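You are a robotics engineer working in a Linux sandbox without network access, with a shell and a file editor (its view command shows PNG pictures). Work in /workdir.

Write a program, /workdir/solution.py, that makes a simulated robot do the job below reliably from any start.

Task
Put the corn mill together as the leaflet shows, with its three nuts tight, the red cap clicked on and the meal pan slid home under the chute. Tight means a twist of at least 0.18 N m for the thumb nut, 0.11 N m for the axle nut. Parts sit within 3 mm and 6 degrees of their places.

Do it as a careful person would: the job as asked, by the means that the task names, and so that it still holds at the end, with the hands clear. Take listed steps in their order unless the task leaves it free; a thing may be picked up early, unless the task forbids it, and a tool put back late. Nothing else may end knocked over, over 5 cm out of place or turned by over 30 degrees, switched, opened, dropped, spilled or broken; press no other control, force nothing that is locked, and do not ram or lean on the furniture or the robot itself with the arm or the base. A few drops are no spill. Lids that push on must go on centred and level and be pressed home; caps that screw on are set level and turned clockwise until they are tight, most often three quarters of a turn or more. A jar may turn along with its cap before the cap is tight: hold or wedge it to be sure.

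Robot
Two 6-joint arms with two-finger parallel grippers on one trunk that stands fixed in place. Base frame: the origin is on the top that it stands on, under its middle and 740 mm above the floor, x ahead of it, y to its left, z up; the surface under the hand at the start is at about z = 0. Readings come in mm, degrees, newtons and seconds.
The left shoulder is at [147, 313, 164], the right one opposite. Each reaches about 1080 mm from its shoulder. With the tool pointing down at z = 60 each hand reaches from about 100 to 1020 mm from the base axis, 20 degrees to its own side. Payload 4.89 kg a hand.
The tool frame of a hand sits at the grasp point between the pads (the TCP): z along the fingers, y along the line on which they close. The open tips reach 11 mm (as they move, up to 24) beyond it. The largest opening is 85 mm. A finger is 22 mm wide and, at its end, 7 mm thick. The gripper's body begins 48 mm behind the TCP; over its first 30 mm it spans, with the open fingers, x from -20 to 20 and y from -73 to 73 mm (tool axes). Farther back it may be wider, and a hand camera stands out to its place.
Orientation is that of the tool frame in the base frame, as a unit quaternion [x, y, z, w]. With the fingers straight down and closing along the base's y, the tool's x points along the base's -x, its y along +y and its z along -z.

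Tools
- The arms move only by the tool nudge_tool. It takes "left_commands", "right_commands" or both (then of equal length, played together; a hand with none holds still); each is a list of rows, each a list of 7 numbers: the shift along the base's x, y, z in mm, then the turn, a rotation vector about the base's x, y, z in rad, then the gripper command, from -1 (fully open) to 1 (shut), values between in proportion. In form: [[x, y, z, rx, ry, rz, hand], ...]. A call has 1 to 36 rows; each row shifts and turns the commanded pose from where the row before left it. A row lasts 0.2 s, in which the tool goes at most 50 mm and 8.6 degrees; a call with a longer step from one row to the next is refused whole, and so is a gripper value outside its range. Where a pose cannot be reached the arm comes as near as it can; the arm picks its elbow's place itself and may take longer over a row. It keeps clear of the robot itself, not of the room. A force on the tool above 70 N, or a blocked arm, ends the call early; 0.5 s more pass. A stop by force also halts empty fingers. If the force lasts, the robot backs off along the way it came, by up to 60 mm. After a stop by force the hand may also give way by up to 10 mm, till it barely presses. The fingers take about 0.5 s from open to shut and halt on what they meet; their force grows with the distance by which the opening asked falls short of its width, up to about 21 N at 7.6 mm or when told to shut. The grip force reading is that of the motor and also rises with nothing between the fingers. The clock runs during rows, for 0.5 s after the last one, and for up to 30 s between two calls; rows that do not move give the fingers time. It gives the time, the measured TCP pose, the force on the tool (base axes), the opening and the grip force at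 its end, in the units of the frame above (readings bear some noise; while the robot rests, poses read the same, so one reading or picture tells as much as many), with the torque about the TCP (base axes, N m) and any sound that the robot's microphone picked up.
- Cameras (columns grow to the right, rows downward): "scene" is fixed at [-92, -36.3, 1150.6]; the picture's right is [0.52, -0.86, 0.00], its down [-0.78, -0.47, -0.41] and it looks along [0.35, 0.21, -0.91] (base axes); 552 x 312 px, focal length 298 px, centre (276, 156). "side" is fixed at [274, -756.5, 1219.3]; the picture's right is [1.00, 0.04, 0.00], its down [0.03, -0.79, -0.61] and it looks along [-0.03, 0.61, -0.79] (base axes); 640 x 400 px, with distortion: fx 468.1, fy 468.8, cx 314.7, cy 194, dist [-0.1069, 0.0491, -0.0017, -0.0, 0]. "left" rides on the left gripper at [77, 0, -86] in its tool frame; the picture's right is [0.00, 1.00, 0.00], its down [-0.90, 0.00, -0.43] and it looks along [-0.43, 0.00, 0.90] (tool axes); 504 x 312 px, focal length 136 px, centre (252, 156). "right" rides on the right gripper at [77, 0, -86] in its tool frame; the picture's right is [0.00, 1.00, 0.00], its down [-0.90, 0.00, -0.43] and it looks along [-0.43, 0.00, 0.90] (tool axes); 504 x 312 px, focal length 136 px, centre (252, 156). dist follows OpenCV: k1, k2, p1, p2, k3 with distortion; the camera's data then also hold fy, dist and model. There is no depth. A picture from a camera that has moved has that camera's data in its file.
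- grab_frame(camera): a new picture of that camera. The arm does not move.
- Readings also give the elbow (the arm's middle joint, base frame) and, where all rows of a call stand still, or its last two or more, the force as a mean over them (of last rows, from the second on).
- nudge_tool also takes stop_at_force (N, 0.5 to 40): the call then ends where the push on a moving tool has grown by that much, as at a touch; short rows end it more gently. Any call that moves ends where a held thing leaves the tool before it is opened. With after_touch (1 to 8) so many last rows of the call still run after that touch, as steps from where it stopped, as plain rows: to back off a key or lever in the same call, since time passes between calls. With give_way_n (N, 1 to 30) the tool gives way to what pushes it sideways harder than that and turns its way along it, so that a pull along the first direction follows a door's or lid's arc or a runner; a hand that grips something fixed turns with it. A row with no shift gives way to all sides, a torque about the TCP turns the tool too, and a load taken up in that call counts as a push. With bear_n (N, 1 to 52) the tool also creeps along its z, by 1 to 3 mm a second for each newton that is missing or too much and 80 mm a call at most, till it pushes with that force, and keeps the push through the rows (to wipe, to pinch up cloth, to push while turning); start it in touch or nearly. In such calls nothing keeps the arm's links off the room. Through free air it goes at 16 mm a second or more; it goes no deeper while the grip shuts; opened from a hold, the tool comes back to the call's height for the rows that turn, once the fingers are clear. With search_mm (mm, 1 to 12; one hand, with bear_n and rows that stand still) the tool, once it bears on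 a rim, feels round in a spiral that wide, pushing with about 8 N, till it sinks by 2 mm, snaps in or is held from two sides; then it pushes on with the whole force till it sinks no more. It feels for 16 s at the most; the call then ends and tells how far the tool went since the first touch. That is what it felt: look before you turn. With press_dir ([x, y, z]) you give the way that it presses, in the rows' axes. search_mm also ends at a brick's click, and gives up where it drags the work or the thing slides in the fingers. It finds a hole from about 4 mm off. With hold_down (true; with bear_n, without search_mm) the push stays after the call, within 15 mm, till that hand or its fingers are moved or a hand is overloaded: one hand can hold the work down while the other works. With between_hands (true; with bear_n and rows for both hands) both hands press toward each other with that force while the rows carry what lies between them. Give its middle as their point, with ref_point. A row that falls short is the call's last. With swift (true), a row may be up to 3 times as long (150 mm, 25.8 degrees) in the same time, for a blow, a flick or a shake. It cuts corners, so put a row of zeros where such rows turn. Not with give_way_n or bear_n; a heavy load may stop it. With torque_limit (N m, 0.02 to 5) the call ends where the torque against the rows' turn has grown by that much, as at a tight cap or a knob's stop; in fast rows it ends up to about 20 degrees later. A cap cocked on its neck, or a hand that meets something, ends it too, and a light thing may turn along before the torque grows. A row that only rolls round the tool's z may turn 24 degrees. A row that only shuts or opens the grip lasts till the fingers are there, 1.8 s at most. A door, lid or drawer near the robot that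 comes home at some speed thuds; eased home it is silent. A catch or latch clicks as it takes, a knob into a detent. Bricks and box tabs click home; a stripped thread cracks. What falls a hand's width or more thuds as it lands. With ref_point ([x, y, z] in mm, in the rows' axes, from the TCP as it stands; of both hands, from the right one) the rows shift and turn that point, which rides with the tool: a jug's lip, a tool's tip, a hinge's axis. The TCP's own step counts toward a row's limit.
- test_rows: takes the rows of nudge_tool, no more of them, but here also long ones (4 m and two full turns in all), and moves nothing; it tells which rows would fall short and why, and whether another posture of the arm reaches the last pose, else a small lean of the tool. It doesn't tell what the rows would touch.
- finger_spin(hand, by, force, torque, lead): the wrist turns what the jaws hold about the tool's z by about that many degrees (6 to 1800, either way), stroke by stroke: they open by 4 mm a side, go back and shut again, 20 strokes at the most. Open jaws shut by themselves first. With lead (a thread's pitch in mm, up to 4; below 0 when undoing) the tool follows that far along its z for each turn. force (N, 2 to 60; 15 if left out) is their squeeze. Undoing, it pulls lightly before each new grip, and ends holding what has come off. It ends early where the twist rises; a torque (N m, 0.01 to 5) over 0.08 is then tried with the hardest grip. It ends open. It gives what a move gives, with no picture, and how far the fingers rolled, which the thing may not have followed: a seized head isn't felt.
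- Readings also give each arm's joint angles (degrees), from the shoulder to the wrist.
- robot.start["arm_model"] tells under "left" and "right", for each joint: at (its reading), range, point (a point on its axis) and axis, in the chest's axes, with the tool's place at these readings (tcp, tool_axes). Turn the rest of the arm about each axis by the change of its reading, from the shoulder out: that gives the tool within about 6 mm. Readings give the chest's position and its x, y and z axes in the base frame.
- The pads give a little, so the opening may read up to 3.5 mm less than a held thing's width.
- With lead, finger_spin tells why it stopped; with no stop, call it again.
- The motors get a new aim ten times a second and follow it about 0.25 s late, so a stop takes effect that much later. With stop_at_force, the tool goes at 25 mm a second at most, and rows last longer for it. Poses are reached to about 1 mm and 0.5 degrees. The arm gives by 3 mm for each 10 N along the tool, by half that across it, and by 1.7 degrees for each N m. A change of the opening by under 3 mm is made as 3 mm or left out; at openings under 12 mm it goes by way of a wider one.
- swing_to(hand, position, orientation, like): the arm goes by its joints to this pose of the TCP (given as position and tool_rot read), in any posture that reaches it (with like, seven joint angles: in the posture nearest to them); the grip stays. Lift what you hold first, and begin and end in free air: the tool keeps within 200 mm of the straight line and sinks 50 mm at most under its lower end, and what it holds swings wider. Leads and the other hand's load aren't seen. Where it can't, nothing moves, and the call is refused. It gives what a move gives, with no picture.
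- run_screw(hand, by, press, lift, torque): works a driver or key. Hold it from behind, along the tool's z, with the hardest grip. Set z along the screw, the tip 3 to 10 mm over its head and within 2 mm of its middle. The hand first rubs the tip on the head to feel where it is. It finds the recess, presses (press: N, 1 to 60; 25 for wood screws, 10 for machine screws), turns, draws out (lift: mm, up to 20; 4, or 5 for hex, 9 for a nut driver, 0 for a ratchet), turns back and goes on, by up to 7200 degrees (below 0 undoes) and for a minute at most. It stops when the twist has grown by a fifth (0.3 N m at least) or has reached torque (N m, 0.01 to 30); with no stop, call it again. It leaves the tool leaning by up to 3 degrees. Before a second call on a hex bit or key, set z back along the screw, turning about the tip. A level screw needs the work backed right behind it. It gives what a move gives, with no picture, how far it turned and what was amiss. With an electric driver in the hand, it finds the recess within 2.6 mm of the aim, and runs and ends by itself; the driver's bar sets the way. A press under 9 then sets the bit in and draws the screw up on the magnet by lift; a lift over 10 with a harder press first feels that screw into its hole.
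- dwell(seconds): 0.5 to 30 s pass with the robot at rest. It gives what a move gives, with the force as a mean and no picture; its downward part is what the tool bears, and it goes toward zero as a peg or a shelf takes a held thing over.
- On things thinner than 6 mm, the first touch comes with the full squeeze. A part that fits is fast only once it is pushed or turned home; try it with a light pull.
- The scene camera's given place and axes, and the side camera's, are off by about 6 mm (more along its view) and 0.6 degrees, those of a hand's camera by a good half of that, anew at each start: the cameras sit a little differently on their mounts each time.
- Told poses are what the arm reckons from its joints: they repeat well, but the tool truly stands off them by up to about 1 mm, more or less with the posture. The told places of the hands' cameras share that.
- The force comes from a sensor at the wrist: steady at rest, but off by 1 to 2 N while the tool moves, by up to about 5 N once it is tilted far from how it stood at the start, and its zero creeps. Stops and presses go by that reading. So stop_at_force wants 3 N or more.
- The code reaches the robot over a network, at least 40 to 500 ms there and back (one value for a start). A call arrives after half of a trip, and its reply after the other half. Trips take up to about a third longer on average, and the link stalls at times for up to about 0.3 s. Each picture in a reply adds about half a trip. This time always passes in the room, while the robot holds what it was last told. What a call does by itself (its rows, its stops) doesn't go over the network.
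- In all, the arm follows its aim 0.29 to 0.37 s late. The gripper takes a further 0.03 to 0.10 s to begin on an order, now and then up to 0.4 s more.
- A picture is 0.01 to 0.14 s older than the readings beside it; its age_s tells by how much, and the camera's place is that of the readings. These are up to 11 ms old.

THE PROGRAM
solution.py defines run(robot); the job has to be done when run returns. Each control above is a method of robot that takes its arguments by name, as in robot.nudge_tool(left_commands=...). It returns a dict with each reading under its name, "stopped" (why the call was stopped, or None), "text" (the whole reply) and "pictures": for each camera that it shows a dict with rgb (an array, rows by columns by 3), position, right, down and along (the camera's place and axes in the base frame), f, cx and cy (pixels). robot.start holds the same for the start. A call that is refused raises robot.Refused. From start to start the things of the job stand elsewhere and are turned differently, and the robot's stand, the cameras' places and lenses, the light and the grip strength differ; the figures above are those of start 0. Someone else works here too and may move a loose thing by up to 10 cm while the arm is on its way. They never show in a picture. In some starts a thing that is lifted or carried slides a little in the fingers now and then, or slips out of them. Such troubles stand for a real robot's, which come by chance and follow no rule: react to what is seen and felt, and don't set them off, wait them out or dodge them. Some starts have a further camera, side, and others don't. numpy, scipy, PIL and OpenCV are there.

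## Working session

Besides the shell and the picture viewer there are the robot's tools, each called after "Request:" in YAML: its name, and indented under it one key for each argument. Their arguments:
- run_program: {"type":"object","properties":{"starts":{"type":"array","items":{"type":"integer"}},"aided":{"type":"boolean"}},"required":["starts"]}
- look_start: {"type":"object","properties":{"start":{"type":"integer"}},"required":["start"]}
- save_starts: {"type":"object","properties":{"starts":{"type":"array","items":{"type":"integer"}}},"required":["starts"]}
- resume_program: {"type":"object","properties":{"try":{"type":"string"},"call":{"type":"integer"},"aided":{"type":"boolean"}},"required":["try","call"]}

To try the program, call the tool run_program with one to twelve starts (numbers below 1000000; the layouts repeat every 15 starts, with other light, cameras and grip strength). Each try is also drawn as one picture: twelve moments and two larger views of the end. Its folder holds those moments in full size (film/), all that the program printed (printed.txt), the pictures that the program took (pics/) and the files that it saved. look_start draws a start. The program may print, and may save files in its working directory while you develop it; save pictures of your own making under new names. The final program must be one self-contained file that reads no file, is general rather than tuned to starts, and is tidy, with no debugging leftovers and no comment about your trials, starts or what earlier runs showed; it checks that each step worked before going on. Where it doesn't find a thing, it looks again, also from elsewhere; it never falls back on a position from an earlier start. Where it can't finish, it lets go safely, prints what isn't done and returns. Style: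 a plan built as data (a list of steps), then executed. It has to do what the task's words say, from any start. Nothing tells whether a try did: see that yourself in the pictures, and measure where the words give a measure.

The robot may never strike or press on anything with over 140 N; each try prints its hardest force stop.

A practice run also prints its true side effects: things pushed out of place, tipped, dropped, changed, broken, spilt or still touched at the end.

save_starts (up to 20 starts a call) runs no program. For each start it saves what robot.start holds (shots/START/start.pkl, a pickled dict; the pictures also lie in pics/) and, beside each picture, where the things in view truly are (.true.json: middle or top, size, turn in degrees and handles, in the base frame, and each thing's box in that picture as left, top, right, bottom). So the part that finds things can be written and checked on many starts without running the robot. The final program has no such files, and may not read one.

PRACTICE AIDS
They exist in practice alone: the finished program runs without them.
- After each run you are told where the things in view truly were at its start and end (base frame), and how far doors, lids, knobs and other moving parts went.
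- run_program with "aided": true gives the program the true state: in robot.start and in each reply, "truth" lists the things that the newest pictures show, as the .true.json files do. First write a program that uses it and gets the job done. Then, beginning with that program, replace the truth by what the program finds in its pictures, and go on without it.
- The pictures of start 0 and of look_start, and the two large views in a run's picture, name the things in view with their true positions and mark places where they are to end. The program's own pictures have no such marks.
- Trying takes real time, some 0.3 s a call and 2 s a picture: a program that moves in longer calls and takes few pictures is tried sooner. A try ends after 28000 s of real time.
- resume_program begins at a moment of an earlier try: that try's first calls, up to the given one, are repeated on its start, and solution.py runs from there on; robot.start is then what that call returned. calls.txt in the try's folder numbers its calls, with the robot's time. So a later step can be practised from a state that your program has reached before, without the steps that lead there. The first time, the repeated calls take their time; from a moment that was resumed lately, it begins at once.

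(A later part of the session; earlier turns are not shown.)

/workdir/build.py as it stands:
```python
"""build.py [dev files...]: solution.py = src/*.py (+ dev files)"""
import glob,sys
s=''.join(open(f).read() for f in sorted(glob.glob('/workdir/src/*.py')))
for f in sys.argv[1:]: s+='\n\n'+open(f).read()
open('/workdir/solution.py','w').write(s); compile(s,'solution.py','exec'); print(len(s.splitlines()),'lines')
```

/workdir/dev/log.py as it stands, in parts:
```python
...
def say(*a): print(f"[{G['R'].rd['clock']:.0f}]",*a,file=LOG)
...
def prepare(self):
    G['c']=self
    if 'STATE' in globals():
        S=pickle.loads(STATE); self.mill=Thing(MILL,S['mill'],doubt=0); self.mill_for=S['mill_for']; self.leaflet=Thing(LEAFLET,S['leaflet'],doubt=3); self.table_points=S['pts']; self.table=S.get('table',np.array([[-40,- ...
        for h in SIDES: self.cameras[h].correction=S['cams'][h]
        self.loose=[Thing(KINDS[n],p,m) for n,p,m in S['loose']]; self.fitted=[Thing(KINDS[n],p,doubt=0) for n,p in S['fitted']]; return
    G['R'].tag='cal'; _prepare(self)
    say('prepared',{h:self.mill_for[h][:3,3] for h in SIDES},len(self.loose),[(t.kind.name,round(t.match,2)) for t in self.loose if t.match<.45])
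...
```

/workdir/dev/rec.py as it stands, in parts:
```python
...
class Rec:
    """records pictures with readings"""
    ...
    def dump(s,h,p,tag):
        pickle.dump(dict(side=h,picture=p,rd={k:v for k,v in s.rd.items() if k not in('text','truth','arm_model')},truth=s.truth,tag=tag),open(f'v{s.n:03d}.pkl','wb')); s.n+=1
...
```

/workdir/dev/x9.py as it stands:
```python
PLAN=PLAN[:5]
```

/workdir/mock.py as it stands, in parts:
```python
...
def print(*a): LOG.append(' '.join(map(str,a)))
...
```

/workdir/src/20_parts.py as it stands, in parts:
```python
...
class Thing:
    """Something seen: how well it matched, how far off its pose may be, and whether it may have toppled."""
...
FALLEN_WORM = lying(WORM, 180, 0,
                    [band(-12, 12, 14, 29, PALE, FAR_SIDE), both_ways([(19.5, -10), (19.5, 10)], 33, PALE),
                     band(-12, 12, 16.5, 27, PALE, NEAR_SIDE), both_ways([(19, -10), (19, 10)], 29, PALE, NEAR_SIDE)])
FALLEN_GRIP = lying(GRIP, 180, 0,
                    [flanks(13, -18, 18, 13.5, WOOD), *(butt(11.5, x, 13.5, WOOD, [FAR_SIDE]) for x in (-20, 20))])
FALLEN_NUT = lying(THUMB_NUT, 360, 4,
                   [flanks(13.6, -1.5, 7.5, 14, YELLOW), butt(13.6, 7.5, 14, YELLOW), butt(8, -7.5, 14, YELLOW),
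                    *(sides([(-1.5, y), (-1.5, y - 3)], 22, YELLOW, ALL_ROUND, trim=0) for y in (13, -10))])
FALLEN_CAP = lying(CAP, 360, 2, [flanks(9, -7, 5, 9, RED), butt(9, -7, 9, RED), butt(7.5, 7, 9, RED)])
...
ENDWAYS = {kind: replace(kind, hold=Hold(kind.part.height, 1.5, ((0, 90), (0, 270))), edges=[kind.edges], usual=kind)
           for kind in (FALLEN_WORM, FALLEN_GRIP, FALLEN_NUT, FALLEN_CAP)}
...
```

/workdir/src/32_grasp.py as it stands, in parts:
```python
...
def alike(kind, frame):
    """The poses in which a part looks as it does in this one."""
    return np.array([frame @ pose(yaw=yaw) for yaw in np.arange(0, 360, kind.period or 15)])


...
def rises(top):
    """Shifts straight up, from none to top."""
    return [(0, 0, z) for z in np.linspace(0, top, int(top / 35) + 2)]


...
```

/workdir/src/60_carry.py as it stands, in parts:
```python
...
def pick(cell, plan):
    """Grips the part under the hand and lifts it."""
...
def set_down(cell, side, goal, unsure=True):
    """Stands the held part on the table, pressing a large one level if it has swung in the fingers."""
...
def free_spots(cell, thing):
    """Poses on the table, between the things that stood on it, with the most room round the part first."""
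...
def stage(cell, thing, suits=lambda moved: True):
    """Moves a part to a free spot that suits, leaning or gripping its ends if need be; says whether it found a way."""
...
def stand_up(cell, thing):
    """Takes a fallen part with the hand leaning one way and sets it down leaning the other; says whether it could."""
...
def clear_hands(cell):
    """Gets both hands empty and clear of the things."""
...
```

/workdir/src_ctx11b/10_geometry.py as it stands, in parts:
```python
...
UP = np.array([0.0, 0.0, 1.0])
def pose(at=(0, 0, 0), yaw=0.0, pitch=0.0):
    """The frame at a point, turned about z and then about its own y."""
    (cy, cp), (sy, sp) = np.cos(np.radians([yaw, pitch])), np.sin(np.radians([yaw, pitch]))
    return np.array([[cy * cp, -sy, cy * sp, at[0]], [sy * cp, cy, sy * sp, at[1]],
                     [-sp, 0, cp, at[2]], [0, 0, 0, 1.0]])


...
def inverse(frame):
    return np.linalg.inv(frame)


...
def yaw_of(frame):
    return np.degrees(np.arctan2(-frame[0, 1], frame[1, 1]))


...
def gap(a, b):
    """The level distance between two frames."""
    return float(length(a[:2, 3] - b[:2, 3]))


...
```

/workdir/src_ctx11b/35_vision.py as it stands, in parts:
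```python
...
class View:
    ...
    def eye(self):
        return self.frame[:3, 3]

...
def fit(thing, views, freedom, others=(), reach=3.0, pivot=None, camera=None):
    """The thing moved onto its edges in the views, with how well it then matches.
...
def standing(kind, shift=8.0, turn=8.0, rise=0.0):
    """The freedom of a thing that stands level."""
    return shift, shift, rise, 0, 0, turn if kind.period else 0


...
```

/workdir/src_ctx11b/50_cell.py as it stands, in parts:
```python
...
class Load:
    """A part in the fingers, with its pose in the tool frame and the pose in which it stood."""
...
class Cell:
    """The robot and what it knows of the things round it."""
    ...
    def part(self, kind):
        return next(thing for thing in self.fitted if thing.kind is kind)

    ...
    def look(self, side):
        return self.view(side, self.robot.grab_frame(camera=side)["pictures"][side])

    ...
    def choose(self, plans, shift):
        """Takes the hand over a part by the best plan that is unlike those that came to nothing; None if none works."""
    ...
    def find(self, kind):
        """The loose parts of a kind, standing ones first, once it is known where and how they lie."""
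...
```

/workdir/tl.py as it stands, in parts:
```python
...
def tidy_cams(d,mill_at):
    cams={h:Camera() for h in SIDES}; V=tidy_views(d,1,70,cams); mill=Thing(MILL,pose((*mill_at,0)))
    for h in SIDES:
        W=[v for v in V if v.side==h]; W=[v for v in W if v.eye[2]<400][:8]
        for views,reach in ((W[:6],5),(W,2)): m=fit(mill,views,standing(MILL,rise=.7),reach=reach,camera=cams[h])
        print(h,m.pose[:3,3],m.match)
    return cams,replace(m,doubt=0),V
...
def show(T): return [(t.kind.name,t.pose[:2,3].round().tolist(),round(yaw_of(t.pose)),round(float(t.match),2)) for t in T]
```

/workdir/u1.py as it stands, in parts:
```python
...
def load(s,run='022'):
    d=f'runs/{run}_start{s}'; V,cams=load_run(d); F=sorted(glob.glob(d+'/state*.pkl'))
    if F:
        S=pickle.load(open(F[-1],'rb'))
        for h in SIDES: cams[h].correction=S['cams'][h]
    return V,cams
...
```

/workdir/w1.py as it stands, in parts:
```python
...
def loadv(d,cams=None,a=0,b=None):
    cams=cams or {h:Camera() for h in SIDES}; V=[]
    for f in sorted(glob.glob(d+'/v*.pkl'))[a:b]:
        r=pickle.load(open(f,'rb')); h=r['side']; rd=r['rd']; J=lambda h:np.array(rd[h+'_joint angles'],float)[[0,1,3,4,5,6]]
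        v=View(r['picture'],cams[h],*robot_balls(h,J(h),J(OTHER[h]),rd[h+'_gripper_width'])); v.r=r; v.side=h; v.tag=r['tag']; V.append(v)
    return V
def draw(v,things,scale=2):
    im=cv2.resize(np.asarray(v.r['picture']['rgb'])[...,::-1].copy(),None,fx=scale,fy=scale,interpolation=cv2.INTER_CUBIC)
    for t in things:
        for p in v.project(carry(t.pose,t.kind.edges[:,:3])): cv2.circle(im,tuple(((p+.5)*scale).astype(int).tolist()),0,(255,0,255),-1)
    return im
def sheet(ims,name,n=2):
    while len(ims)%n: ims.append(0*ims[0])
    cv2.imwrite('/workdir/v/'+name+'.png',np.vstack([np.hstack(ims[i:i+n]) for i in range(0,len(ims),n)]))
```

Request:
run_program:
  starts: [161,157]
  aided: true

```text
start 161: the program ran to its end; ended at 347 s after 172 calls; force stops 0; side effects: none; picture: runs/039_start161/film.png
truly, at the start (base frame, mm): thrust ring middle [120.0, 42.0, 4.0], turned 175.0 degrees; square drive sleeve middle [444.0, 106.0, 50.0], turned -129.0 degrees; cone burr middle [276.0, 108.0, 12.0], turned -166.0 degrees; feed worm middle [308.0, 485.0, 19.0], turned 14.0 degrees; burr ring middle [322.0, 271.0, 6.0], turned -83.0 degrees; corn hopper middle [448.0, -380.0, 28.0], turned 127.0 degrees; stud spacer middle [156.0, -124.0, 4.0], turned -80.0 degrees; stud spacer middle [184.0, 42.0, 4.0], turned -86.0 degrees; spacing collar middle [204.0, 201.0, 8.0], turned -5.0 degrees; mill crank middle [507.0, 351.0, 29.0], turned 84.0 degrees; crank grip middle [78.0, -82.0, 20.0], turned 56.0 degrees; meal pan middle [38.0, -181.0, 16.0], turned -129.0 degrees; thumb nut middle [451.0, 17.0, 8.0], turned -109.0 degrees; thumb nut middle [288.0, -469.0, 8.0], turned 58.0 degrees; grip cap middle [253.0, -168.0,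 7.0], turned 52.0 degrees; axle nut middle [389.0, -223.0, 10.0], turned -145.0 degrees
truly, at the end (base frame, mm): thrust ring middle [311.0, -20.0, 67.0], turned -155.0 degrees; square drive sleeve middle [310.0, -21.0, 121.0], turned -180.0 degrees; cone burr middle [310.0, -20.0, 86.0], turned 179.0 degrees; feed worm middle [309.0, -21.0, 117.0], turned -90.0 degrees; burr ring middle [322.0, 271.0, 6.0], turned -83.0 degrees; corn hopper middle [448.0, -380.0, 28.0], turned 127.0 degrees; stud spacer middle [156.0, -124.0, 4.0], turned -80.0 degrees; stud spacer middle [184.0, 42.0, 4.0], turned -86.0 degrees; spacing collar middle [204.0, 201.0, 8.0], turned -5.0 degrees; mill crank middle [507.0, 351.0, 29.0], turned 84.0 degrees; crank grip middle [78.0, -82.0, 20.0], turned 56.0 degrees; meal pan middle [237.0, -20.0, 26.0], turned -90.0 degrees; thumb nut middle [451.0, 17.0, 8.0], turned -109.0 degrees; thumb nut middle [288.0, -469.0, 8.0], turned 58.0 degrees; grip cap middle [253.0, -168.0, 7.0], turned 52.0 degrees; axle nut middle [389.0, -223.0, 10.0], turned -145.0 degrees

start 157: the program ran to its end; ended at 298 s after 149 calls; force stops 0; side effects: none; picture: runs/039_start157/film.png
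truly, at the start (base frame, mm): thrust ring middle [313.0, 11.0, 4.0], turned 72.0 degrees; square drive sleeve middle [202.0, -264.0, 50.0], turned -13.0 degrees; cone burr middle [101.0, 235.0, 12.0], turned 109.0 degrees; feed worm middle [225.0, 203.0, 19.0], turned 47.0 degrees; burr ring middle [334.0, 192.0, 6.0], turned -89.0 degrees; corn hopper middle [407.0, -373.0, 28.0], turned 157.0 degrees; stud spacer middle [308.0, -243.0, 4.0], turned 39.0 degrees; stud spacer middle [487.0, -108.0, 4.0], turned 122.0 degrees; spacing collar middle [202.0, 78.0, 8.0], turned -164.0 degrees; mill crank middle [482.0, 228.0, 29.0], turned -106.0 degrees; crank grip middle [442.0, -24.0, 20.0], turned 178.0 degrees; meal pan middle [322.0, -514.0, 16.0], turned -8.0 degrees; thumb nut middle [176.0, -328.0, 8.0], turned -41.0 degrees; thumb nut middle [169.0, -400.0, 8.0], turned -102.0 degrees; grip cap middle [400.0, -124.0, 7.0], turned -21.0 degrees; axle nut middle [133.0, -9.0, 10.0], turned -101.0 degrees
truly, at the end (base frame, mm): thrust ring middle [310.0, -120.0, 67.0], turned 65.0 degrees; square drive sleeve middle [310.0, -121.0, 121.0], turned -1.0 degrees; cone burr middle [310.0, -121.0, 86.0], turned 89.0 degrees; feed worm middle [311.0, -121.0, 117.0], turned 0.0 degrees; burr ring middle [334.0, 192.0, 6.0], turned -89.0 degrees; corn hopper middle [407.0, -373.0, 28.0], turned 157.0 degrees; stud spacer middle [308.0, -243.0, 4.0], turned 39.0 degrees; stud spacer middle [487.0, -108.0, 4.0], turned 122.0 degrees; spacing collar middle [202.0, 78.0, 8.0], turned -164.0 degrees; mill crank middle [482.0, 228.0, 29.0], turned -106.0 degrees; crank grip middle [442.0, -24.0, 20.0], turned 178.0 degrees; meal pan middle [237.0, -121.0, 26.0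], turned 90.0 degrees; thumb nut middle [176.0, -328.0, 8.0], turned -41.0 degrees; thumb nut middle [169.0, -400.0, 8.0], turned -102.0 degrees; grip cap middle [400.0, -124.0, 7.0], turned -21.0 degrees; axle nut middle [133.0, -9.0, 10.0], turned -101.0 degrees
```

```bash
cd /workdir && grep -E "!!|PICK|DONE" runs/039_start161/log.txt runs/039_start157/log.txt | cut -d: -f2-; sed -n 160,196p runs/037_start161/calls.txt | tr '\n' ';'; cat mkstate.py
```

```text
[139] PICK meal pan [  37. -180.] left lean 0 worth 12.9 park 45 call 52
[165] DONE meal pan (array([-72.7,   0.7,  10. ]), -90.0, 0) call 69
[169] PICK thrust ring [119.  42.] left lean 0 worth 12.9 park 45 call 72
[178] !! thrust ring: the left arm did not arrive: stopped in row 4 (left hand): the held thing left the tool; the commanded pose is now the measured one
[207] PICK thrust ring [157.  23.] left lean 0 worth 13.0 park 45 call 95
[228] DONE thrust ring (array([ 1.3,  0.7, 63. ]), -156.0, 0) call 110
[233] PICK square drive sleeve [444. 106.] left lean 0 worth 14.4 park 45 call 113
[264] DONE square drive sleeve (array([ 0.3,  0.7, 71. ]), 180.0, 0) call 130
[271] PICK cone burr [275. 108.] left lean 0 worth 10.8 park 45 call 133
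[295] DONE cone burr (array([ 0.3,  0.7, 74. ]), 176.0, 0) call 149
[302] PICK feed worm [308. 486.] left lean 0 worth 9.9 park 45 call 152
[341] DONE feed worm (array([-0.7, -0.3, 98. ]), -90.0, 0) call 171
[125] PICK meal pan [ 323. -514.] right lean 0 worth 13.7 park 45 call 51
[152] DONE meal pan (array([-73.4,  -1.3,  10. ]), 90.0, 0) call 68
[158] PICK thrust ring [313.  10.] right lean 0 worth 4.8 park 45 call 71
[177] DONE thrust ring (array([-0.4, -0.3, 63. ]), 65.0, 0) call 85
[182] PICK square drive sleeve [ 202. -264.] right lean 0 worth 14.0 park 45 call 88
[218] DONE square drive sleeve (array([-0.4, -1.3, 71. ]), 0.0, 0) call 107
[227] PICK cone burr [101. 234.] right lean 0 worth 11.5 park 90 call 111
[252] DONE cone burr (array([-0.4, -1.3, 74. ]), 89.0, 0) call 127
[261] PICK feed worm [226. 202.] right lean 0 worth 10.1 park 160 call 131
[288] DONE feed worm (array([ 0.6, -1.3, 98. ]), 0.0, 0) call 147
160 335.1 s nudge_tool;161 335.3 s grab_frame;162 340.1 s nudge_tool;163 341.3 s nudge_tool;164 342.4 s nudge_tool;165 347.0 s nudge_tool;166 347.2 s grab_frame;167 350.7 s nudge_tool;168 350.9 s grab_frame;169 351.9 s nudge_tool;170 355.5 s nudge_tool;171 355.7 s grab_frame;172 359.2 s nudge_tool;173 359.4 s grab_frame;174 360.4 s nudge_tool;175 363.9 s nudge_tool;176 364.0 s grab_frame;177 367.6 s nudge_tool;178 367.7 s grab_frame;179 368.8 s nudge_tool;180 373.1 s nudge_tool;181 373.3 s grab_frame;182 376.8 s nudge_tool;183 377.0 s grab_frame;184 381.0 s nudge_tool;185 384.8 s nudge_tool;186 385.0 s grab_frame;187 387.5 s nudge_tool;188 387.7 s grab_frame;189 390.0 s nudge_tool;190 390.2 s grab_frame;191 392.5 s nudge_tool;192 392.7 s grab_frame;193 395.6 s nudge_tool;194 395.8 s grab_frame;195 398.5 s nudge_tool;196 402.3 s nudge_tool;import sys,pickle
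b=open(sys.argv[1],'rb').read(); open('/workdir/dev/state.py','w').write('STATE='+repr(b)+'\n'); print(pickle.loads(b)['call'])
```

```bash
cd /workdir && python - <<'E'
import pickle
S=pickle.load(open('runs/039_start161/state04.pkl','rb')); S['loose']=[l for l in S['loose'] if l[0]!='feed worm']
open('dev/state.py','w').write('STATE='+repr(pickle.dumps(S))+'\n')
E
echo "PLAN=PLAN[:1]" > dev/x9.py && python build.py dev/state.py dev/rec.py dev/log.py dev/x9.py
```

```text
2203 lines
```

Request:
resume_program:
  try: "037_start161"
  call: 164
  aided: true

```text
start 161: the program ran to its end; ended at 466 s after 56 calls; force stops 0; side effects: none; picture: runs/040_start161/film.png
truly, at the start (base frame, mm): thrust ring middle [120.0, 42.0, 4.0], turned 175.0 degrees; square drive sleeve middle [444.0, 106.0, 50.0], turned -129.0 degrees; cone burr middle [276.0, 108.0, 12.0], turned -166.0 degrees; feed worm middle [308.0, 485.0, 19.0], turned 14.0 degrees; burr ring middle [322.0, 271.0, 6.0], turned -83.0 degrees; corn hopper middle [448.0, -380.0, 28.0], turned 127.0 degrees; stud spacer middle [156.0, -124.0, 4.0], turned -80.0 degrees; stud spacer middle [184.0, 42.0, 4.0], turned -86.0 degrees; spacing collar middle [204.0, 201.0, 8.0], turned -5.0 degrees; mill crank middle [507.0, 351.0, 29.0], turned 84.0 degrees; crank grip middle [78.0, -82.0, 20.0], turned 56.0 degrees; meal pan middle [38.0, -181.0, 16.0], turned -129.0 degrees; thumb nut middle [451.0, 17.0, 8.0], turned -109.0 degrees; thumb nut middle [288.0, -469.0, 8.0], turned 58.0 degrees; grip cap middle [253.0, -168.0, 7.0], turned 52.0 degrees; axle nut middle [389.0, -223.0, 10.0], turned -145.0 degrees
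truly, at the end (base frame, mm): thrust ring middle [310.0, -20.0, 67.0], turned -103.0 degrees; square drive sleeve middle [310.0, -21.0, 121.0], turned -180.0 degrees; cone burr middle [310.0, -21.0, 86.0], turned -180.0 degrees; feed worm middle [310.0, -21.0, 117.0], turned 90.0 degrees; burr ring middle [322.0, 271.0, 6.0], turned -83.0 degrees; corn hopper middle [448.0, -380.0, 28.0], turned 128.0 degrees; stud spacer middle [156.0, -124.0, 4.0], turned -80.0 degrees; stud spacer middle [184.0, 42.0, 4.0], turned -86.0 degrees; spacing collar middle [204.0, 201.0, 8.0], turned -5.0 degrees; mill crank middle [507.0, 351.0, 29.0], turned 84.0 degrees; crank grip middle [78.0, -82.0, 20.0], turned 56.0 degrees; meal pan middle [237.0, -20.0, 26.0], turned 90.0 degrees; thumb nut middle [453.0, 18.0, 8.0], turned -109.0 degrees; thumb nut middle [288.0, -469.0, 8.0], turned 58.0 degrees; grip cap middle [253.0, -168.0, 7.0], turned 52.0 degrees; axle nut middle [389.0, -223.0, 10.0], turned -145.0 degrees
```

```bash
cd /workdir; cut -c1-400 runs/040_start161/log.txt
```

```text
[377] SURVEY [('mill crank', array([506., 335.]), np.float64(0.83)), ('burr ring', array([322., 271.]), np.float64(0.82)), ('thumb nut', array([453.,  19.]), np.float64(0.81)), ('corn hopper', array([ 448., -381.]), np.float64(0.7)), ('spacing collar', array([203., 200.]), np.float64(0.75)), ('stud spacer', array([ 156., -124.]), np.float64(0.74)), ('fallen grip cap', array([ 253., -168.]), np.flo
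[410] PICK fallen feed worm [ 475. -262.] right lean 45 worth 9.2 park 45 call 25
[419]   lifted w 34.3 held [-7.38  0.   27.86] no truth
[437] PICK feed worm [ 430. -140.] right lean 0 worth 11.3 park 45 call 41
[445]   lifted w 34.3 held [-0.39  0.   45.25] true-est [ 0.9 -0.2  0.2] yaw -0.1 tilt 0/0.1
[447]   measured [ 0.05 -0.1   0.01] match 0.62 true-est [ 0.4 -0.8  1. ] yaw 0.1 tilt 0/0.1
[456]   sink to 96.5 stop foot [-0.6  0.2 98.5] F [ 0.1 -0.7  0.3] true-est [ 0.9 -0.6 -0.5] yaw 0.1 tilt 0/0.1 
[457]   sink to 91.0 stop foot [-0.6  0.2 98.4] F [ 0.3 -0.4 -0.1] true-est [ 0.9 -0.6 -0.4] yaw 0.1 tilt 0/0.1 
[460] DONE feed worm (array([ 0.3, -0.3, 98. ]), 90.0, 0) call 55
[466] END
```

```bash
cd /workdir && cat > dev/x11.py <<'E'
def lay(cell,fallen):
    thing=cell.find(fallen.part)[0]
    spots=free_spots(cell,Thing(fallen,thing.pose))[:4]
    goals=np.array([s@pose(yaw=y)@fallen.turn for s in spots for y in range(0,360,45)])
    for tilt in (45,-45):
        plan=cell.choose(carries(thing,cell.things,cell.joints,goals,rises(70),tilt),70*UP)
        if plan:
            pick(cell,plan); arm=cell.arms[plan.side]; goal=plan.goal@inverse(fallen.turn)
            arm.load=Load(fallen,arm.load.pose@inverse(fallen.turn),goal); set_down(cell,plan.side,goal,unsure=False); return cell.loose[-1]
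_carries=carries
def carries(thing,*a,**k):
    return [] if G.get('ends') and thing.kind in ENDWAYS else _carries(thing,*a,**k)
def TT(kind): return [(t['centre'],t['yaw'],t['tilt']) for t in G['R'].truth if t['name']==kind.part.name]
def run(robot):
    G['R']=R=Rec(robot); cell=Cell(R)
    try:
        cell.prepare()
        for fallen in (FALLEN_WORM,FALLEN_GRIP,FALLEN_CAP,FALLEN_NUT):
            try:
                cell.attempted.clear(); t=lay(cell,fallen); cell.look('left'); say('LAID',t and (t.kind.name,t.pose[:2,3].round(),yaw_of(t.pose)),TT(fallen))
                if not t: continue
                G['ends']=1; cell.attempted.clear()
                r=stage(cell,t,lambda m:gap(m.pose,t.pose)>30); G['ends']=0; t=cell.loose[-1]; cell.look('left'); say('STAGED',r,t.kind is fallen,t.pose[:2,3].round(),yaw_of(t.pose),TT(fallen))
                cell.attempted.clear(); r=stand_up(cell,t); cell.look('left'); say('STOOD',r,cell.loose[-1].pose[:2,3].round(),TT(fallen))
            except (Setback,Stuck) as e: G['ends']=0; say('FAIL',e); clear_hands(cell)
    except Exception: say('CRASH',traceback.format_exc())
    say('END')
E
python build.py dev/rec.py dev/log.py dev/x11.py
```

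```text
2226 lines
```

Request:
run_program:
  starts: [161,148]
  aided: true

```text
start 161: the program ran to its end; ended at 160 s after 69 calls; force stops 0; side effects: none; picture: runs/041_start161/film.png
truly, at the start (base frame, mm): thrust ring middle [120.0, 42.0, 4.0], turned 175.0 degrees; square drive sleeve middle [444.0, 106.0, 50.0], turned -129.0 degrees; cone burr middle [276.0, 108.0, 12.0], turned -166.0 degrees; feed worm middle [308.0, 485.0, 19.0], turned 14.0 degrees; burr ring middle [322.0, 271.0, 6.0], turned -83.0 degrees; corn hopper middle [448.0, -380.0, 28.0], turned 127.0 degrees; stud spacer middle [156.0, -124.0, 4.0], turned -80.0 degrees; stud spacer middle [184.0, 42.0, 4.0], turned -86.0 degrees; spacing collar middle [204.0, 201.0, 8.0], turned -5.0 degrees; mill crank middle [507.0, 351.0, 29.0], turned 84.0 degrees; crank grip middle [78.0, -82.0, 20.0], turned 56.0 degrees; meal pan middle [38.0, -181.0, 16.0], turned -129.0 degrees; thumb nut middle [451.0, 17.0, 8.0], turned -109.0 degrees; thumb nut middle [288.0, -469.0, 8.0], turned 58.0 degrees; grip cap middle [253.0, -168.0, 7.0], turned 52.0 degrees; axle nut middle [389.0, -223.0, 10.0], turned -145.0 degrees
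truly, at the end (base frame, mm): thrust ring middle [120.0, 42.0, 4.0], turned 175.0 degrees; square drive sleeve middle [444.0, 106.0, 50.0], turned -129.0 degrees; cone burr middle [276.0, 108.0, 12.0], turned -166.0 degrees; feed worm middle [308.0, 485.0, 19.0], turned 14.0 degrees; burr ring middle [322.0, 271.0, 6.0], turned -83.0 degrees; corn hopper middle [448.0, -380.0, 28.0], turned 127.0 degrees; stud spacer middle [156.0, -124.0, 4.0], turned -80.0 degrees; stud spacer middle [184.0, 42.0, 4.0], turned -86.0 degrees; spacing collar middle [204.0, 201.0, 8.0], turned -5.0 degrees; mill crank middle [507.0, 351.0, 29.0], turned 84.0 degrees; crank grip middle [78.0, -82.0, 20.0], turned 56.0 degrees; meal pan middle [38.0, -181.0, 16.0], turned -129.0 degrees; thumb nut middle [451.0, 17.0, 8.0], turned -109.0 degrees; thumb nut middle [288.0, -469.0, 8.0], turned 58.0 degrees; grip cap middle [32.0, 127.0, 7.0], turned 29.0 degrees; axle nut middle [389.0, -223.0, 10.0], turned -145.0 degrees

start 148: the program ran to its end; ended at 177 s after 76 calls; force stops 0; side effects: none; picture: runs/041_start148/film.png
truly, at the start (base frame, mm): thrust ring middle [159.0, 6.0, 4.0], turned -155.0 degrees; square drive sleeve middle [150.0, 112.0, 50.0], turned 104.0 degrees; cone burr middle [554.0, 317.0, 12.0], turned -49.0 degrees; feed worm middle [121.0, 264.0, 19.0], turned 7.0 degrees; burr ring middle [342.0, 270.0, 6.0], turned -94.0 degrees; corn hopper middle [439.0, -397.0, 28.0], turned -105.0 degrees; stud spacer middle [210.0, -199.0, 4.0], turned 22.0 degrees; stud spacer middle [289.0, 114.0, 4.0], turned -18.0 degrees; spacing collar middle [367.0, 473.0, 8.0], turned -131.0 degrees; mill crank middle [478.0, 308.0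, 29.0], turned -88.0 degrees; crank grip middle [183.0, -310.0, 20.0], turned -131.0 degrees; meal pan middle [56.0, -205.0, 16.0], turned -83.0 degrees; thumb nut middle [452.0, 24.0, 8.0], turned -1.0 degrees; thumb nut middle [405.0, -59.0, 8.0], turned 157.0 degrees; grip cap middle [404.0, -161.0, 7.0], turned -76.0 degrees; axle nut middle [368.0, 107.0, 10.0], turned 14.0 degrees
truly, at the end (base frame, mm): thrust ring middle [159.0, 6.0, 4.0], turned -155.0 degrees; square drive sleeve middle [150.0, 112.0, 50.0], turned 104.0 degrees; cone burr middle [554.0, 317.0, 12.0], turned -49.0 degrees; feed worm middle [115.0, 209.0, 18.0], turned 70.0 degrees; burr ring middle [342.0, 270.0, 6.0], turned -94.0 degrees; corn hopper middle [439.0, -397.0, 28.0], turned -105.0 degrees; stud spacer middle [210.0, -199.0, 4.0], turned 22.0 degrees; stud spacer middle [289.0, 114.0, 4.0], turned -18.0 degrees; spacing collar middle [367.0, 473.0, 8.0], turned -131.0 degrees; mill crank middle [478.0, 308.0, 29.0], turned -88.0 degrees; crank grip middle [183.0, -310.0, 20.0], turned -131.0 degrees; meal pan middle [56.0, -205.0, 16.0], turned -83.0 degrees; thumb nut middle [452.0, 24.0, 8.0], turned -1.0 degrees; thumb nut middle [405.0, -59.0, 8.0], turned 157.0 degrees; grip cap middle [404.0, -161.0, 7.0], turned -76.0 degrees; axle nut middle [368.0, 107.0, 10.0], turned 14.0 degrees
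```

```bash
cd /workdir; cut -c1-300 runs/041_start161/log.txt runs/041_start148/log.txt
```

```text
[101] prepared {'left': array([310.18, -19.67,   0.12]), 'right': array([309.7 , -20.62,   0.22])} 16 []
[135] LAID None [([308.0, 485.0, 19.0], 14.0, 0)]
[135] LAID None [([78.0, -82.0, 20.0], 56.0, 0)]
[146] PICK grip cap [ 252. -168.] right lean 45 worth 11.3 park 160 call 58
[152]   lifted w 17.2 held [-10.31   0.    30.68] true-est [ 1.3 -0.2  1.3] yaw 0.0 tilt 0/0.1
[152]     SOUND heard: thud, thud ['heard']
[155] FAIL the right arm did not arrive: stopped in row 9 (right hand): the held thing left the tool; the commanded pose is now the measured one
[158] LAID None [([451.0, 17.0, 8.0], -109.0, 0), ([288.0, -469.0, 8.0], 58.0, 0)]
[158] END
[94] prepared {'left': array([310.25, -18.53,  -0.37]), 'right': array([310.46, -20.68,  -0.42])} 16 [('axle nut', np.float64(0.34))]
[126] PICK feed worm [120. 266.] left lean 45 worth 13.0 park 45 call 50
[134]   lifted w 34.9 held [-23.19   0.    43.49] true-est [-0.2 -0.4 -1. ] yaw 1.2 tilt 0/0.1
[149] LAID ('fallen feed worm', array([210., 260.]), np.float64(-135.0)) [([208.0, 260.0, 18.0], 135.0, 90)]
[165] PICK fallen feed worm [210. 260.] right lean 0 worth 10.9 park 160 call 68
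[169] FAIL the fallen feed worm is not between the fingers
[172] LAID None [([183.0, -310.0, 20.0], -131.0, 0)]
[172] LAID None [([404.0, -161.0, 7.0], -76.0, 0)]
[172] LAID None [([452.0, 24.0, 8.0], -1.0, 0), ([405.0, -59.0, 8.0], 157.0, 0)]
[172] END
```

```bash
cd /workdir && cat > w43.py <<'E'
exec(open('tl.py').read())
d='runs/041_start148'; cams,mill,V=tidy_cams('041_start148',(310,-20)); n=len(glob.glob(d+'/v*.pkl')); V=loadv(d,cams,n-7,n)
ims=[]
t=Thing(FALLEN_WORM,pose((210,260,0),-135))
for v in V:
    T=[(t_['centre'],t_['yaw'],t_['tilt']) for t_ in v.r['truth'] if t_['name']=='feed worm']; print(v.tag,v.side,v.eye.round(),T)
P=[v for v in V if v.tag.startswith('pick fallen') and v.side=='right']
a=fit(t,P[:1],standing(t.kind)); b=fit(a,P[:2],standing(t.kind,rise=.5)); print(show([a,b]),show([fit(a,P[1:2],standing(t.kind,rise=.5))]))
sheet([draw(v,[b],2) for v in P[:2]],'w43',1)
E
python w43.py
```

```text
left [310.23 -18.58  -0.28] 0.615784062205865
right [310.44 -20.66  -0.1 ] 0.6088573906821617
pick feed worm left [122. 243. 271.] [([119.0, 265.0, 123.0], 8.0, 0)]
pick feed worm left [105. 157. 160.] [([208.0, 260.0, 18.0], 135.0, 90)]
pick fallen feed worm right [262. 204. 233.] [([208.0, 260.0, 18.0], 135.0, 90)]
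pick fallen feed worm right [259. 201. 108.] [([115.0, 209.0, 18.0], 70.0, 90)]
pick fallen feed worm left [-84. 615. 471.] [([115.0, 209.0, 18.0], 70.0, 90)]
pick fallen feed worm left [-84. 615. 470.] [([115.0, 209.0, 18.0], 70.0, 90)]
pick fallen feed worm left [-84. 615. 470.] [([115.0, 209.0, 18.0], 70.0, 90)]
[('fallen feed worm', [210.0, 259.0], -139, 0.48), ('fallen feed worm', [210.0, 259.0], -143, 0.27)] [('fallen feed worm', [211.0, 262.0], -138, 0.01)]
```

View /workdir/v/w43.png

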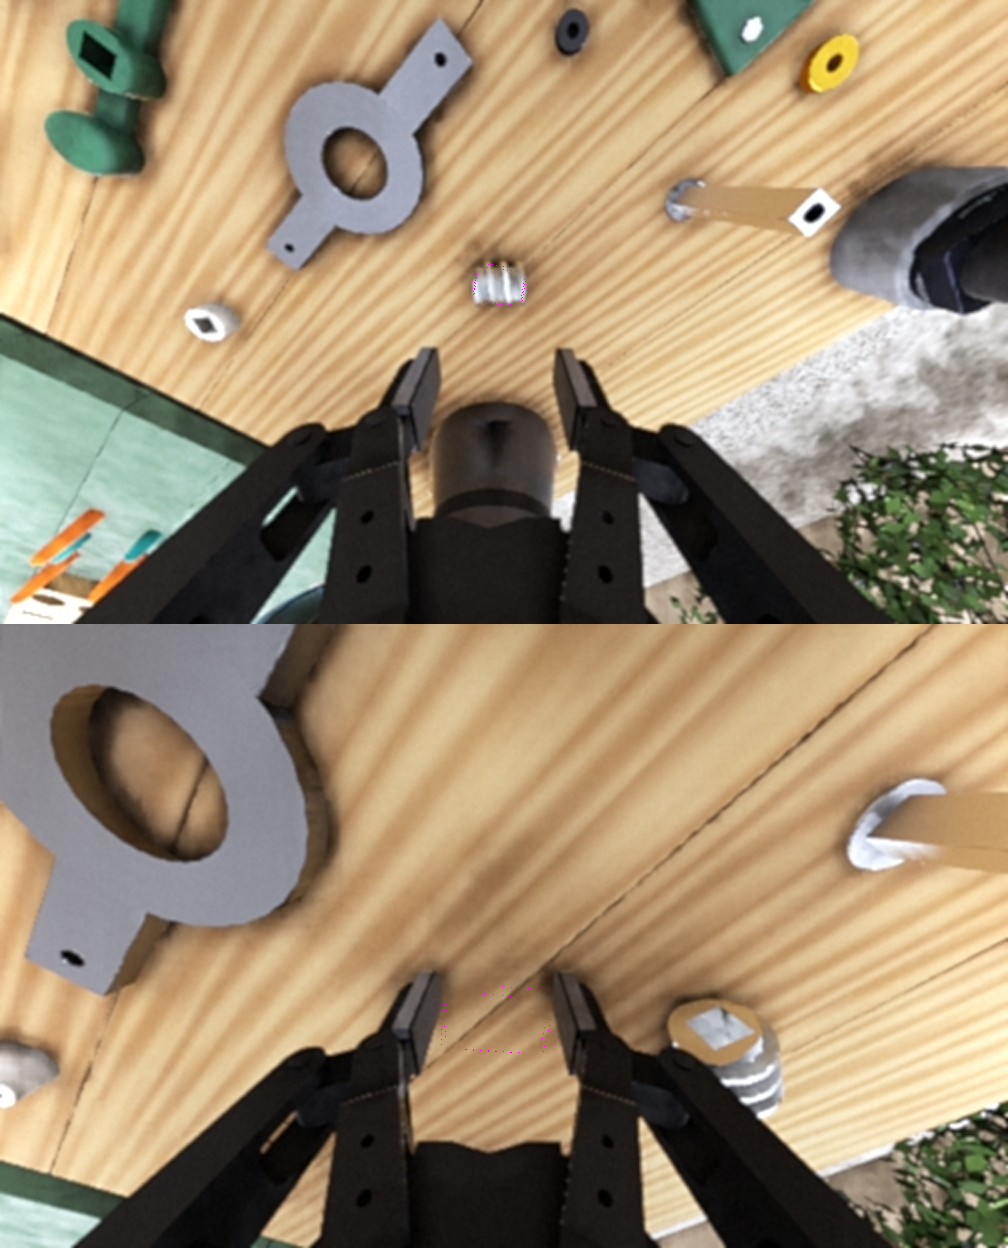

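```bash
cd /workdir && python - <<'E'
s=open('dev/x11.py').read()
a=s.index('def lay'); b=s.index('_carries=')
s=s[:a]+'''_grasps=grasps
def grasps(kind,tilt=0.0): return G['g'] if G.get('g') is not None else _grasps(kind,tilt)
def lay(cell,fallen):
    thing=cell.find(fallen.part)[0]
    spots=free_spots(cell,Thing(fallen,thing.pose))[:4]
    goals=np.array([s@pose(yaw=y)@fallen.turn for s in spots for y in range(0,360,45)])
    g=np.array([inverse(fallen.turn)@x for t in (45,-45) for x in _grasps(fallen,t)]); g=g[g[:,2,2]<-.3]
    for frame in alike(thing.kind,thing.pose)[::1 if thing.kind.period else 3]:
        thing.pose=frame; G['g']=g; plans=carries(thing,cell.things,cell.joints,goals,rises(70),45); G['g']=None
        plan=cell.choose([p for p in plans if p.worth>6],70*UP)
        if plan:
            pick(cell,plan); arm=cell.arms[plan.side]; goal=plan.goal@inverse(fallen.turn)
            arm.load=Load(fallen,arm.load.pose@inverse(fallen.turn),goal); set_down(cell,plan.side,goal,unsure=False); return cell.loose[-1]
'''+s[b:]
open('dev/x11.py','w').write(s)
E
python build.py dev/rec.py dev/log.py dev/x11.py
```

```text
2230 lines
```

Request:
run_program:
  starts: [150,152]
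  aided: true

```text
start 150: the program ran to its end; ended at 348 s after 135 calls; force stops 0; side effects: none; picture: runs/042_start150/film.png
truly, at the start (base frame, mm): thrust ring middle [404.0, 208.0, 4.0], turned 159.0 degrees; square drive sleeve middle [405.0, 29.0, 50.0], turned -20.0 degrees; feed worm middle [92.0, 226.0, 19.0], turned -26.0 degrees; burr ring middle [253.0, 459.0, 6.0], turned -106.0 degrees; corn hopper middle [494.0, -139.0, 28.0], turned -166.0 degrees; stud spacer middle [99.0, 91.0, 4.0], turned -108.0 degrees; stud spacer middle [183.0, 0.0, 4.0], turned 69.0 degrees; spacing collar middle [191.0, 292.0, 8.0], turned -46.0 degrees; mill crank middle [442.0, 479.0, 29.0], turned 18.0 degrees; crank grip middle [78.0, -215.0, 20.0], turned -32.0 degrees; meal pan middle [280.0, -275.0, 16.0], turned 132.0 degrees; thumb nut middle [264.0, 299.0, 8.0], turned -78.0 degrees; thumb nut middle [169.0, -255.0, 8.0], turned -39.0 degrees; grip cap middle [270.0, 2.0, 7.0], turned 57.0 degrees; axle nut middle [367.0, 115.0, 10.0], turned 155.0 degrees; leaflet middle [570.0, 202.0, 133.0], turned -87.0 degrees
truly, at the end (base frame, mm): thrust ring middle [404.0, 208.0, 4.0], turned 159.0 degrees; square drive sleeve middle [405.0, 29.0, 50.0], turned -20.0 degrees; feed worm middle [206.0, -55.0, 19.0], turned -164.0 degrees; burr ring middle [253.0, 459.0, 6.0], turned -106.0 degrees; corn hopper middle [494.0, -139.0, 28.0], turned -166.0 degrees; stud spacer middle [99.0, 91.0, 4.0], turned -108.0 degrees; stud spacer middle [183.0, 0.0, 4.0], turned 69.0 degrees; spacing collar middle [191.0, 292.0, 8.0], turned -46.0 degrees; mill crank middle [442.0, 479.0, 29.0], turned 18.0 degrees; crank grip middle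 [150.0, -156.0, 14.0], turned -87.0 degrees; meal pan middle [280.0, -275.0, 16.0], turned 132.0 degrees; thumb nut middle [264.0, 299.0, 8.0], turned -78.0 degrees; thumb nut middle [169.0, -255.0, 8.0], turned -39.0 degrees; grip cap middle [270.0, 2.0, 7.0], turned 57.0 degrees; axle nut middle [367.0, 115.0, 10.0], turned 155.0 degrees

start 152: the program ran to its end; ended at 342 s after 180 calls; force stops 0; side effects: none; picture: runs/042_start152/film.png
truly, at the start (base frame, mm): thrust ring middle [79.0, 92.0, 4.0], turned 160.0 degrees; square drive sleeve middle [584.0, 249.0, 50.0], turned 98.0 degrees; cone burr middle [214.0, 437.0, 12.0], turned 10.0 degrees; feed worm middle [427.0, 98.0, 19.0], turned -50.0 degrees; burr ring middle [290.0, 253.0, 6.0], turned -99.0 degrees; corn hopper middle [502.0, -354.0, 28.0], turned 18.0 degrees; stud spacer middle [470.0, -27.0, 4.0], turned 62.0 degrees; stud spacer middle [187.0, 49.0, 4.0], turned -72.0 degrees; spacing collar middle [62.0, 273.0, 8.0], turned -126.0 degrees; mill crank middle [428.0, 299.0, 29.0], turned -94.0 degrees; crank grip middle [203.0, -193.0, 20.0], turned 79.0 degrees; meal pan middle [222.0, -367.0, 16.0], turned 138.0 degrees; thumb nut middle [316.0, -142.0, 8.0], turned -72.0 degrees; thumb nut middle [119.0, -261.0, 8.0], turned -157.0 degrees; grip cap middle [322.0, -206.0, 7.0], turned -51.0 degrees; axle nut middle [123.0, -53.0, 10.0], turned 89.0 degrees
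truly, at the end (base frame, mm): thrust ring middle [79.0, 92.0, 4.0], turned 160.0 degrees; square drive sleeve middle [584.0, 249.0, 50.0], turned 98.0 degrees; cone burr middle [214.0, 437.0, 12.0], turned 10.0 degrees; feed worm middle [432.0, 115.0, 17.0], turned 90.0 degrees; burr ring middle [290.0, 253.0, 6.0], turned -99.0 degrees; corn hopper middle [502.0, -354.0, 28.0], turned 18.0 degrees; stud spacer middle [470.0, -27.0, 4.0], turned 62.0 degrees; stud spacer middle [187.0, 49.0, 4.0], turned -72.0 degrees; spacing collar middle [62.0, 273.0, 8.0], turned -126.0 degrees; mill crank middle [428.0, 299.0, 29.0], turned -94.0 degrees; crank grip middle [413.0, -231.0, 13.0], turned -102.0 degrees; meal pan middle [222.0, -367.0, 16.0], turned 138.0 degrees; thumb nut middle [139.0, -344.0, 14.0], turned 7.0 degrees; thumb nut middle [119.0, -261.0, 8.0], turned -157.0 degrees; grip cap middle [372.0, -259.0, 9.0], turned -45.0 degrees; axle nut middle [123.0, -53.0, 10.0], turned 89.0 degrees
```

```bash
cd /workdir; cut -c1-300 runs/042_start150/log.txt runs/042_start152/log.txt
```

```text
[98] prepared {'left': array([260.49, 129.81,   0.21]), 'right': array([260.07, 129.59,   0.22])} 16 [('meal pan', np.float64(0.44))]
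[140] PICK feed worm [ 92. 226.] right lean 45 worth 9.6 park 90 call 50
[148]   lifted w 34.8 held [18.37  0.   28.89] true-est [-0.2 -0.2  0.2] yaw -0.9 tilt 0/0.1
[164] LAID ('fallen feed worm', array([350., 280.]), np.float64(-45.000000000000014)) [([351.0, 282.0, 18.0], -135.0, 90)]
[176] PICK fallen feed worm [350. 280.] right lean 0 worth 12.9 park 90 call 68
[185]   lifted w 38.1 held [-0.06  0.   25.26] no truth
[196] STAGED True True [390. 320.] -45.000000000000014 [([394.0, 325.0, 18.0], -135.0, 90)]
[234] PICK fallen feed worm [390. 320.] right lean 32 worth 9.6 park 10 call 92
[243]   lifted w 34.5 held [ 4.3   0.   29.18] no truth
[258] STOOD True [270. -80.] [([269.0, -80.0, 19.0], -164.0, 180)]
[279] PICK crank grip [  77. -216.] left lean 45 worth 11.9 park 45 call 110
[286]   lifted w 26.7 held [-16.17   0.    32.3 ] true-est [ 1.2 -0.5  0.3] yaw 0.0 tilt 0/0.1
[290] FAIL the left arm did not arrive: it fell short
[309] PICK grip cap [270.   2.] left lean 45 worth 10.6 park 45 call 127
[309] FAIL something is in the way of the grip cap
[347] PICK thumb nut [ 169. -254.] left lean 45 worth 11.9 park 160 call 134
[347] FAIL something is in the way of the thumb nut
[347] END
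[134] prepared {'left': array([309.68, -19.14,  -0.36]), 'right': array([310.54, -20.26,  -0.38])} 16 [('meal pan', np.float64(0.43)), ('axle nut', np.float64(0.41)), ('square drive sleeve', np.float64(0.38))]
[160] PICK feed worm [427.  99.] left lean 45 worth 13.4 park 45 call 62
[168]   lifted w 34.9 held [17.62  0.   29.46] true-est [-1.1 -0.3  1.2] yaw 3.0 tilt 0/0.1
[182] LAID ('fallen feed worm', array([170., 140.]), np.float64(45.0)) [([173.0, 138.0, 18.0], 135.0, 90)]
[188] PICK fallen feed worm [170. 140.] left lean 0 worth 14.0 park 45 call 79
[196]   lifted w 38.0 held [ 0.34  0.   25.  ] no truth
[207] STAGED True True [430. 120.] -0.0 [([432.0, 115.0, 17.0], 90.0, 90)]
[213] PICK fallen feed worm [430. 120.] left lean 45 worth 6.6 park 45 call 96
[213] FAIL something is in the way of the fallen feed worm
[225] PICK crank grip [ 203. -193.] left lean 45 worth 9.8 park 160 call 101
[232]   lifted w 26.5 held [-13.52   0.    34.2 ] true-est [-0.4  0.4 -0.6] yaw 0.0 tilt 0/0.1
[246] LAID ('fallen crank grip', array([ 370., -280.]), np.float64(180.0)) [([370.0, -283.0, 14.0], 97.0, 88)]
[252] PICK fallen crank grip [ 370. -280.] left lean 0 worth 13.4 park 160 call 118
[260]   lifted w 39.9 held [ 1.06  0.   23.54] no truth
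[270] STAGED True True [ 410. -240.] 180.0 [([411.0, -241.0, 14.0], 95.0, 88)]
[278] PICK fallen crank grip [ 410. -240.] left lean 32 worth 13.2 park 160 call 135
[278] FAIL the fallen crank grip is no longer where it was
[282] PICK grip cap [ 322. -206.] left lean 45 worth 13.4 park 160 call 139
[288]   lifted w 17.6 held [ 5.56  0.   30.  ] true-est [-1.3  0.1  0.2] yaw 0.0 tilt 1/0.3
[302] LAID ('fallen grip cap', array([ 370., -260.]), np.float64(44.999999999999986)) [([371.0, -260.0, 9.0], -46.0, 90)]
[307] PICK fallen grip cap [ 370. -260.] left lean 0 worth 13.5 park 160 call 156
[314] FAIL the fallen grip cap has slid down the fingers
[330] PICK thumb nut [ 316. -142.] left lean 45 worth 13.4 park 160 call 171
[337]   lifted w 27.9 held [-9.73  0.   26.38] true-est [ 0.2  0.5 -0.2] yaw 0.0 tilt 0/0.1
[337]     SOUND heard: thud ['heard']
[341] FAIL the left arm did not arrive: stopped in row 12 (left hand): the held thing left the tool; the commanded pose is now the measured one
[342] END
```

```bash
cd /workdir && cat > w44.py <<'E'
exec(open('tl.py').read())
d='runs/042_start152'; cams,mill,V=tidy_cams('042_start152',(310,-20)); V=loadv(d,cams,20)
for i,v in enumerate(V):
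    T=[(t_['name'],t_['centre'],t_['yaw'],t_['tilt']) for t_ in v.r['truth'] if t_['name'] in v.tag]; print(i,v.tag,v.side,v.eye.round(),T)
pickle.dump(V,open('/tmp/v152.pkl','wb'))
E
python w44.py; grep -c . runs/042_start152/calls.txt
```

```text
left [309.72 -19.17  -0.2 ] 0.5704915367884206
right [310.48 -20.27   0.01] 0.6239272771388059
0 cal right [ 168. -151.  303.] []
1 cal right [ 249. -351.  303.] []
2 cal right [ 428. -421.  303.] []
3 cal right [ 230. -581.  303.] []
4 cal left [102. 621. 310.] []
5 cal left [399. 600. 310.] []
6 cal left [332. 249. 289.] []
7 cal left [122. 221. 290.] []
8 cal left [199.  20. 310.] []
9 cal left [403.   2. 329.] []
10 pick feed worm left [341. 198. 162.] [('feed worm', [427.0, 98.0, 19.0], -50.0, 0)]
11 pick feed worm left [343. 200.  45.] [('feed worm', [427.0, 98.0, 19.0], -50.0, 0)]
12 pick feed worm left [344. 200. 162.] [('feed worm', [429.0, 98.0, 136.0], -49.0, 0)]
13 pick feed worm left [191. 155. 274.] [('feed worm', [173.0, 138.0, 18.0], 135.0, 90)]
14 pick fallen feed worm left [114. 196. 245.] [('feed worm', [173.0, 138.0, 18.0], 135.0, 90)]
15 pick fallen feed worm left [114. 199. 119.] [('feed worm', [173.0, 138.0, 18.0], 135.0, 90)]
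16 pick fallen feed worm left [114. 199. 245.] [('feed worm', [174.0, 139.0, 143.0], 133.0, 90)]
17 pick fallen feed worm left [430. 200. 245.] [('feed worm', [432.0, 115.0, 17.0], 90.0, 90)]
18 pick fallen feed worm left [405. 121. 274.] [('feed worm', [432.0, 115.0, 17.0], 90.0, 90)]
19 pick crank grip left [ 203. -215.  274.] [('crank grip', [203.0, -193.0, 20.0], 79.0, 0)]
20 pick crank grip left [ 203. -216.  158.] [('crank grip', [203.0, -193.0, 20.0], 79.0, 0)]
21 pick crank grip left [ 203. -217.  273.] [('crank grip', [203.0, -193.0, 136.0], 78.0, 0)]
22 pick crank grip left [ 233. -279.  161.] [('crank grip', [370.0, -283.0, 14.0], 97.0, 88)]
23 pick fallen crank grip left [ 370. -359.  244.] [('crank grip', [370.0, -283.0, 14.0], 97.0, 88)]
24 pick fallen crank grip left [ 371. -360.  118.] [('crank grip', [370.0, -283.0, 14.0], 97.0, 88)]
25 pick fallen crank grip left [ 371. -360.  245.] [('crank grip', [370.0, -283.0, 139.0], 93.0, 89)]
26 pick fallen crank grip left [ 411. -318.  245.] [('crank grip', [411.0, -241.0, 14.0], 95.0, 88)]
27 pick fallen crank grip left [ 281. -240.  189.] [('crank grip', [411.0, -241.0, 14.0], 95.0, 88)]
28 pick grip cap left [ 182. -206.  160.] [('grip cap', [322.0, -206.0, 7.0], -51.0, 0)]
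29 pick grip cap left [ 181. -204.   35.] [('grip cap', [322.0, -206.0, 7.0], -51.0, 0)]
30 pick grip cap left [ 181. -204.  160.] [('grip cap', [322.0, -204.0, 132.0], -51.0, 1)]
31 pick grip cap left [ 389. -240.  273.] [('grip cap', [371.0, -260.0, 9.0], -46.0, 90)]
32 pick fallen grip cap left [ 314. -203.  246.] [('grip cap', [371.0, -260.0, 9.0], -46.0, 90)]
33 pick fallen grip cap left [ 315. -202.  121.] [('grip cap', [371.0, -260.0, 9.0], -46.0, 90)]
34 pick fallen grip cap left [ 315. -202.  246.] [('grip cap', [372.0, -259.0, 135.0], -46.0, 91)]
35 pick thumb nut left [ 246. -210.  228.] [('thumb nut', [316.0, -142.0, 8.0], -72.0, 0), ('thumb nut', [119.0, -261.0, 8.0], -157.0, 0)]
36 pick thumb nut left [ 299. -155.  150.] [('thumb nut', [316.0, -142.0, 8.0], -72.0, 0), ('thumb nut', [119.0, -261.0, 8.0], -157.0, 0)]
37 pick thumb nut left [ 245. -209.  227.] [('thumb nut', [261.0, -196.0, 85.0], -71.0, 0), ('thumb nut', [119.0, -261.0, 8.0], -157.0, 0)]
180
```

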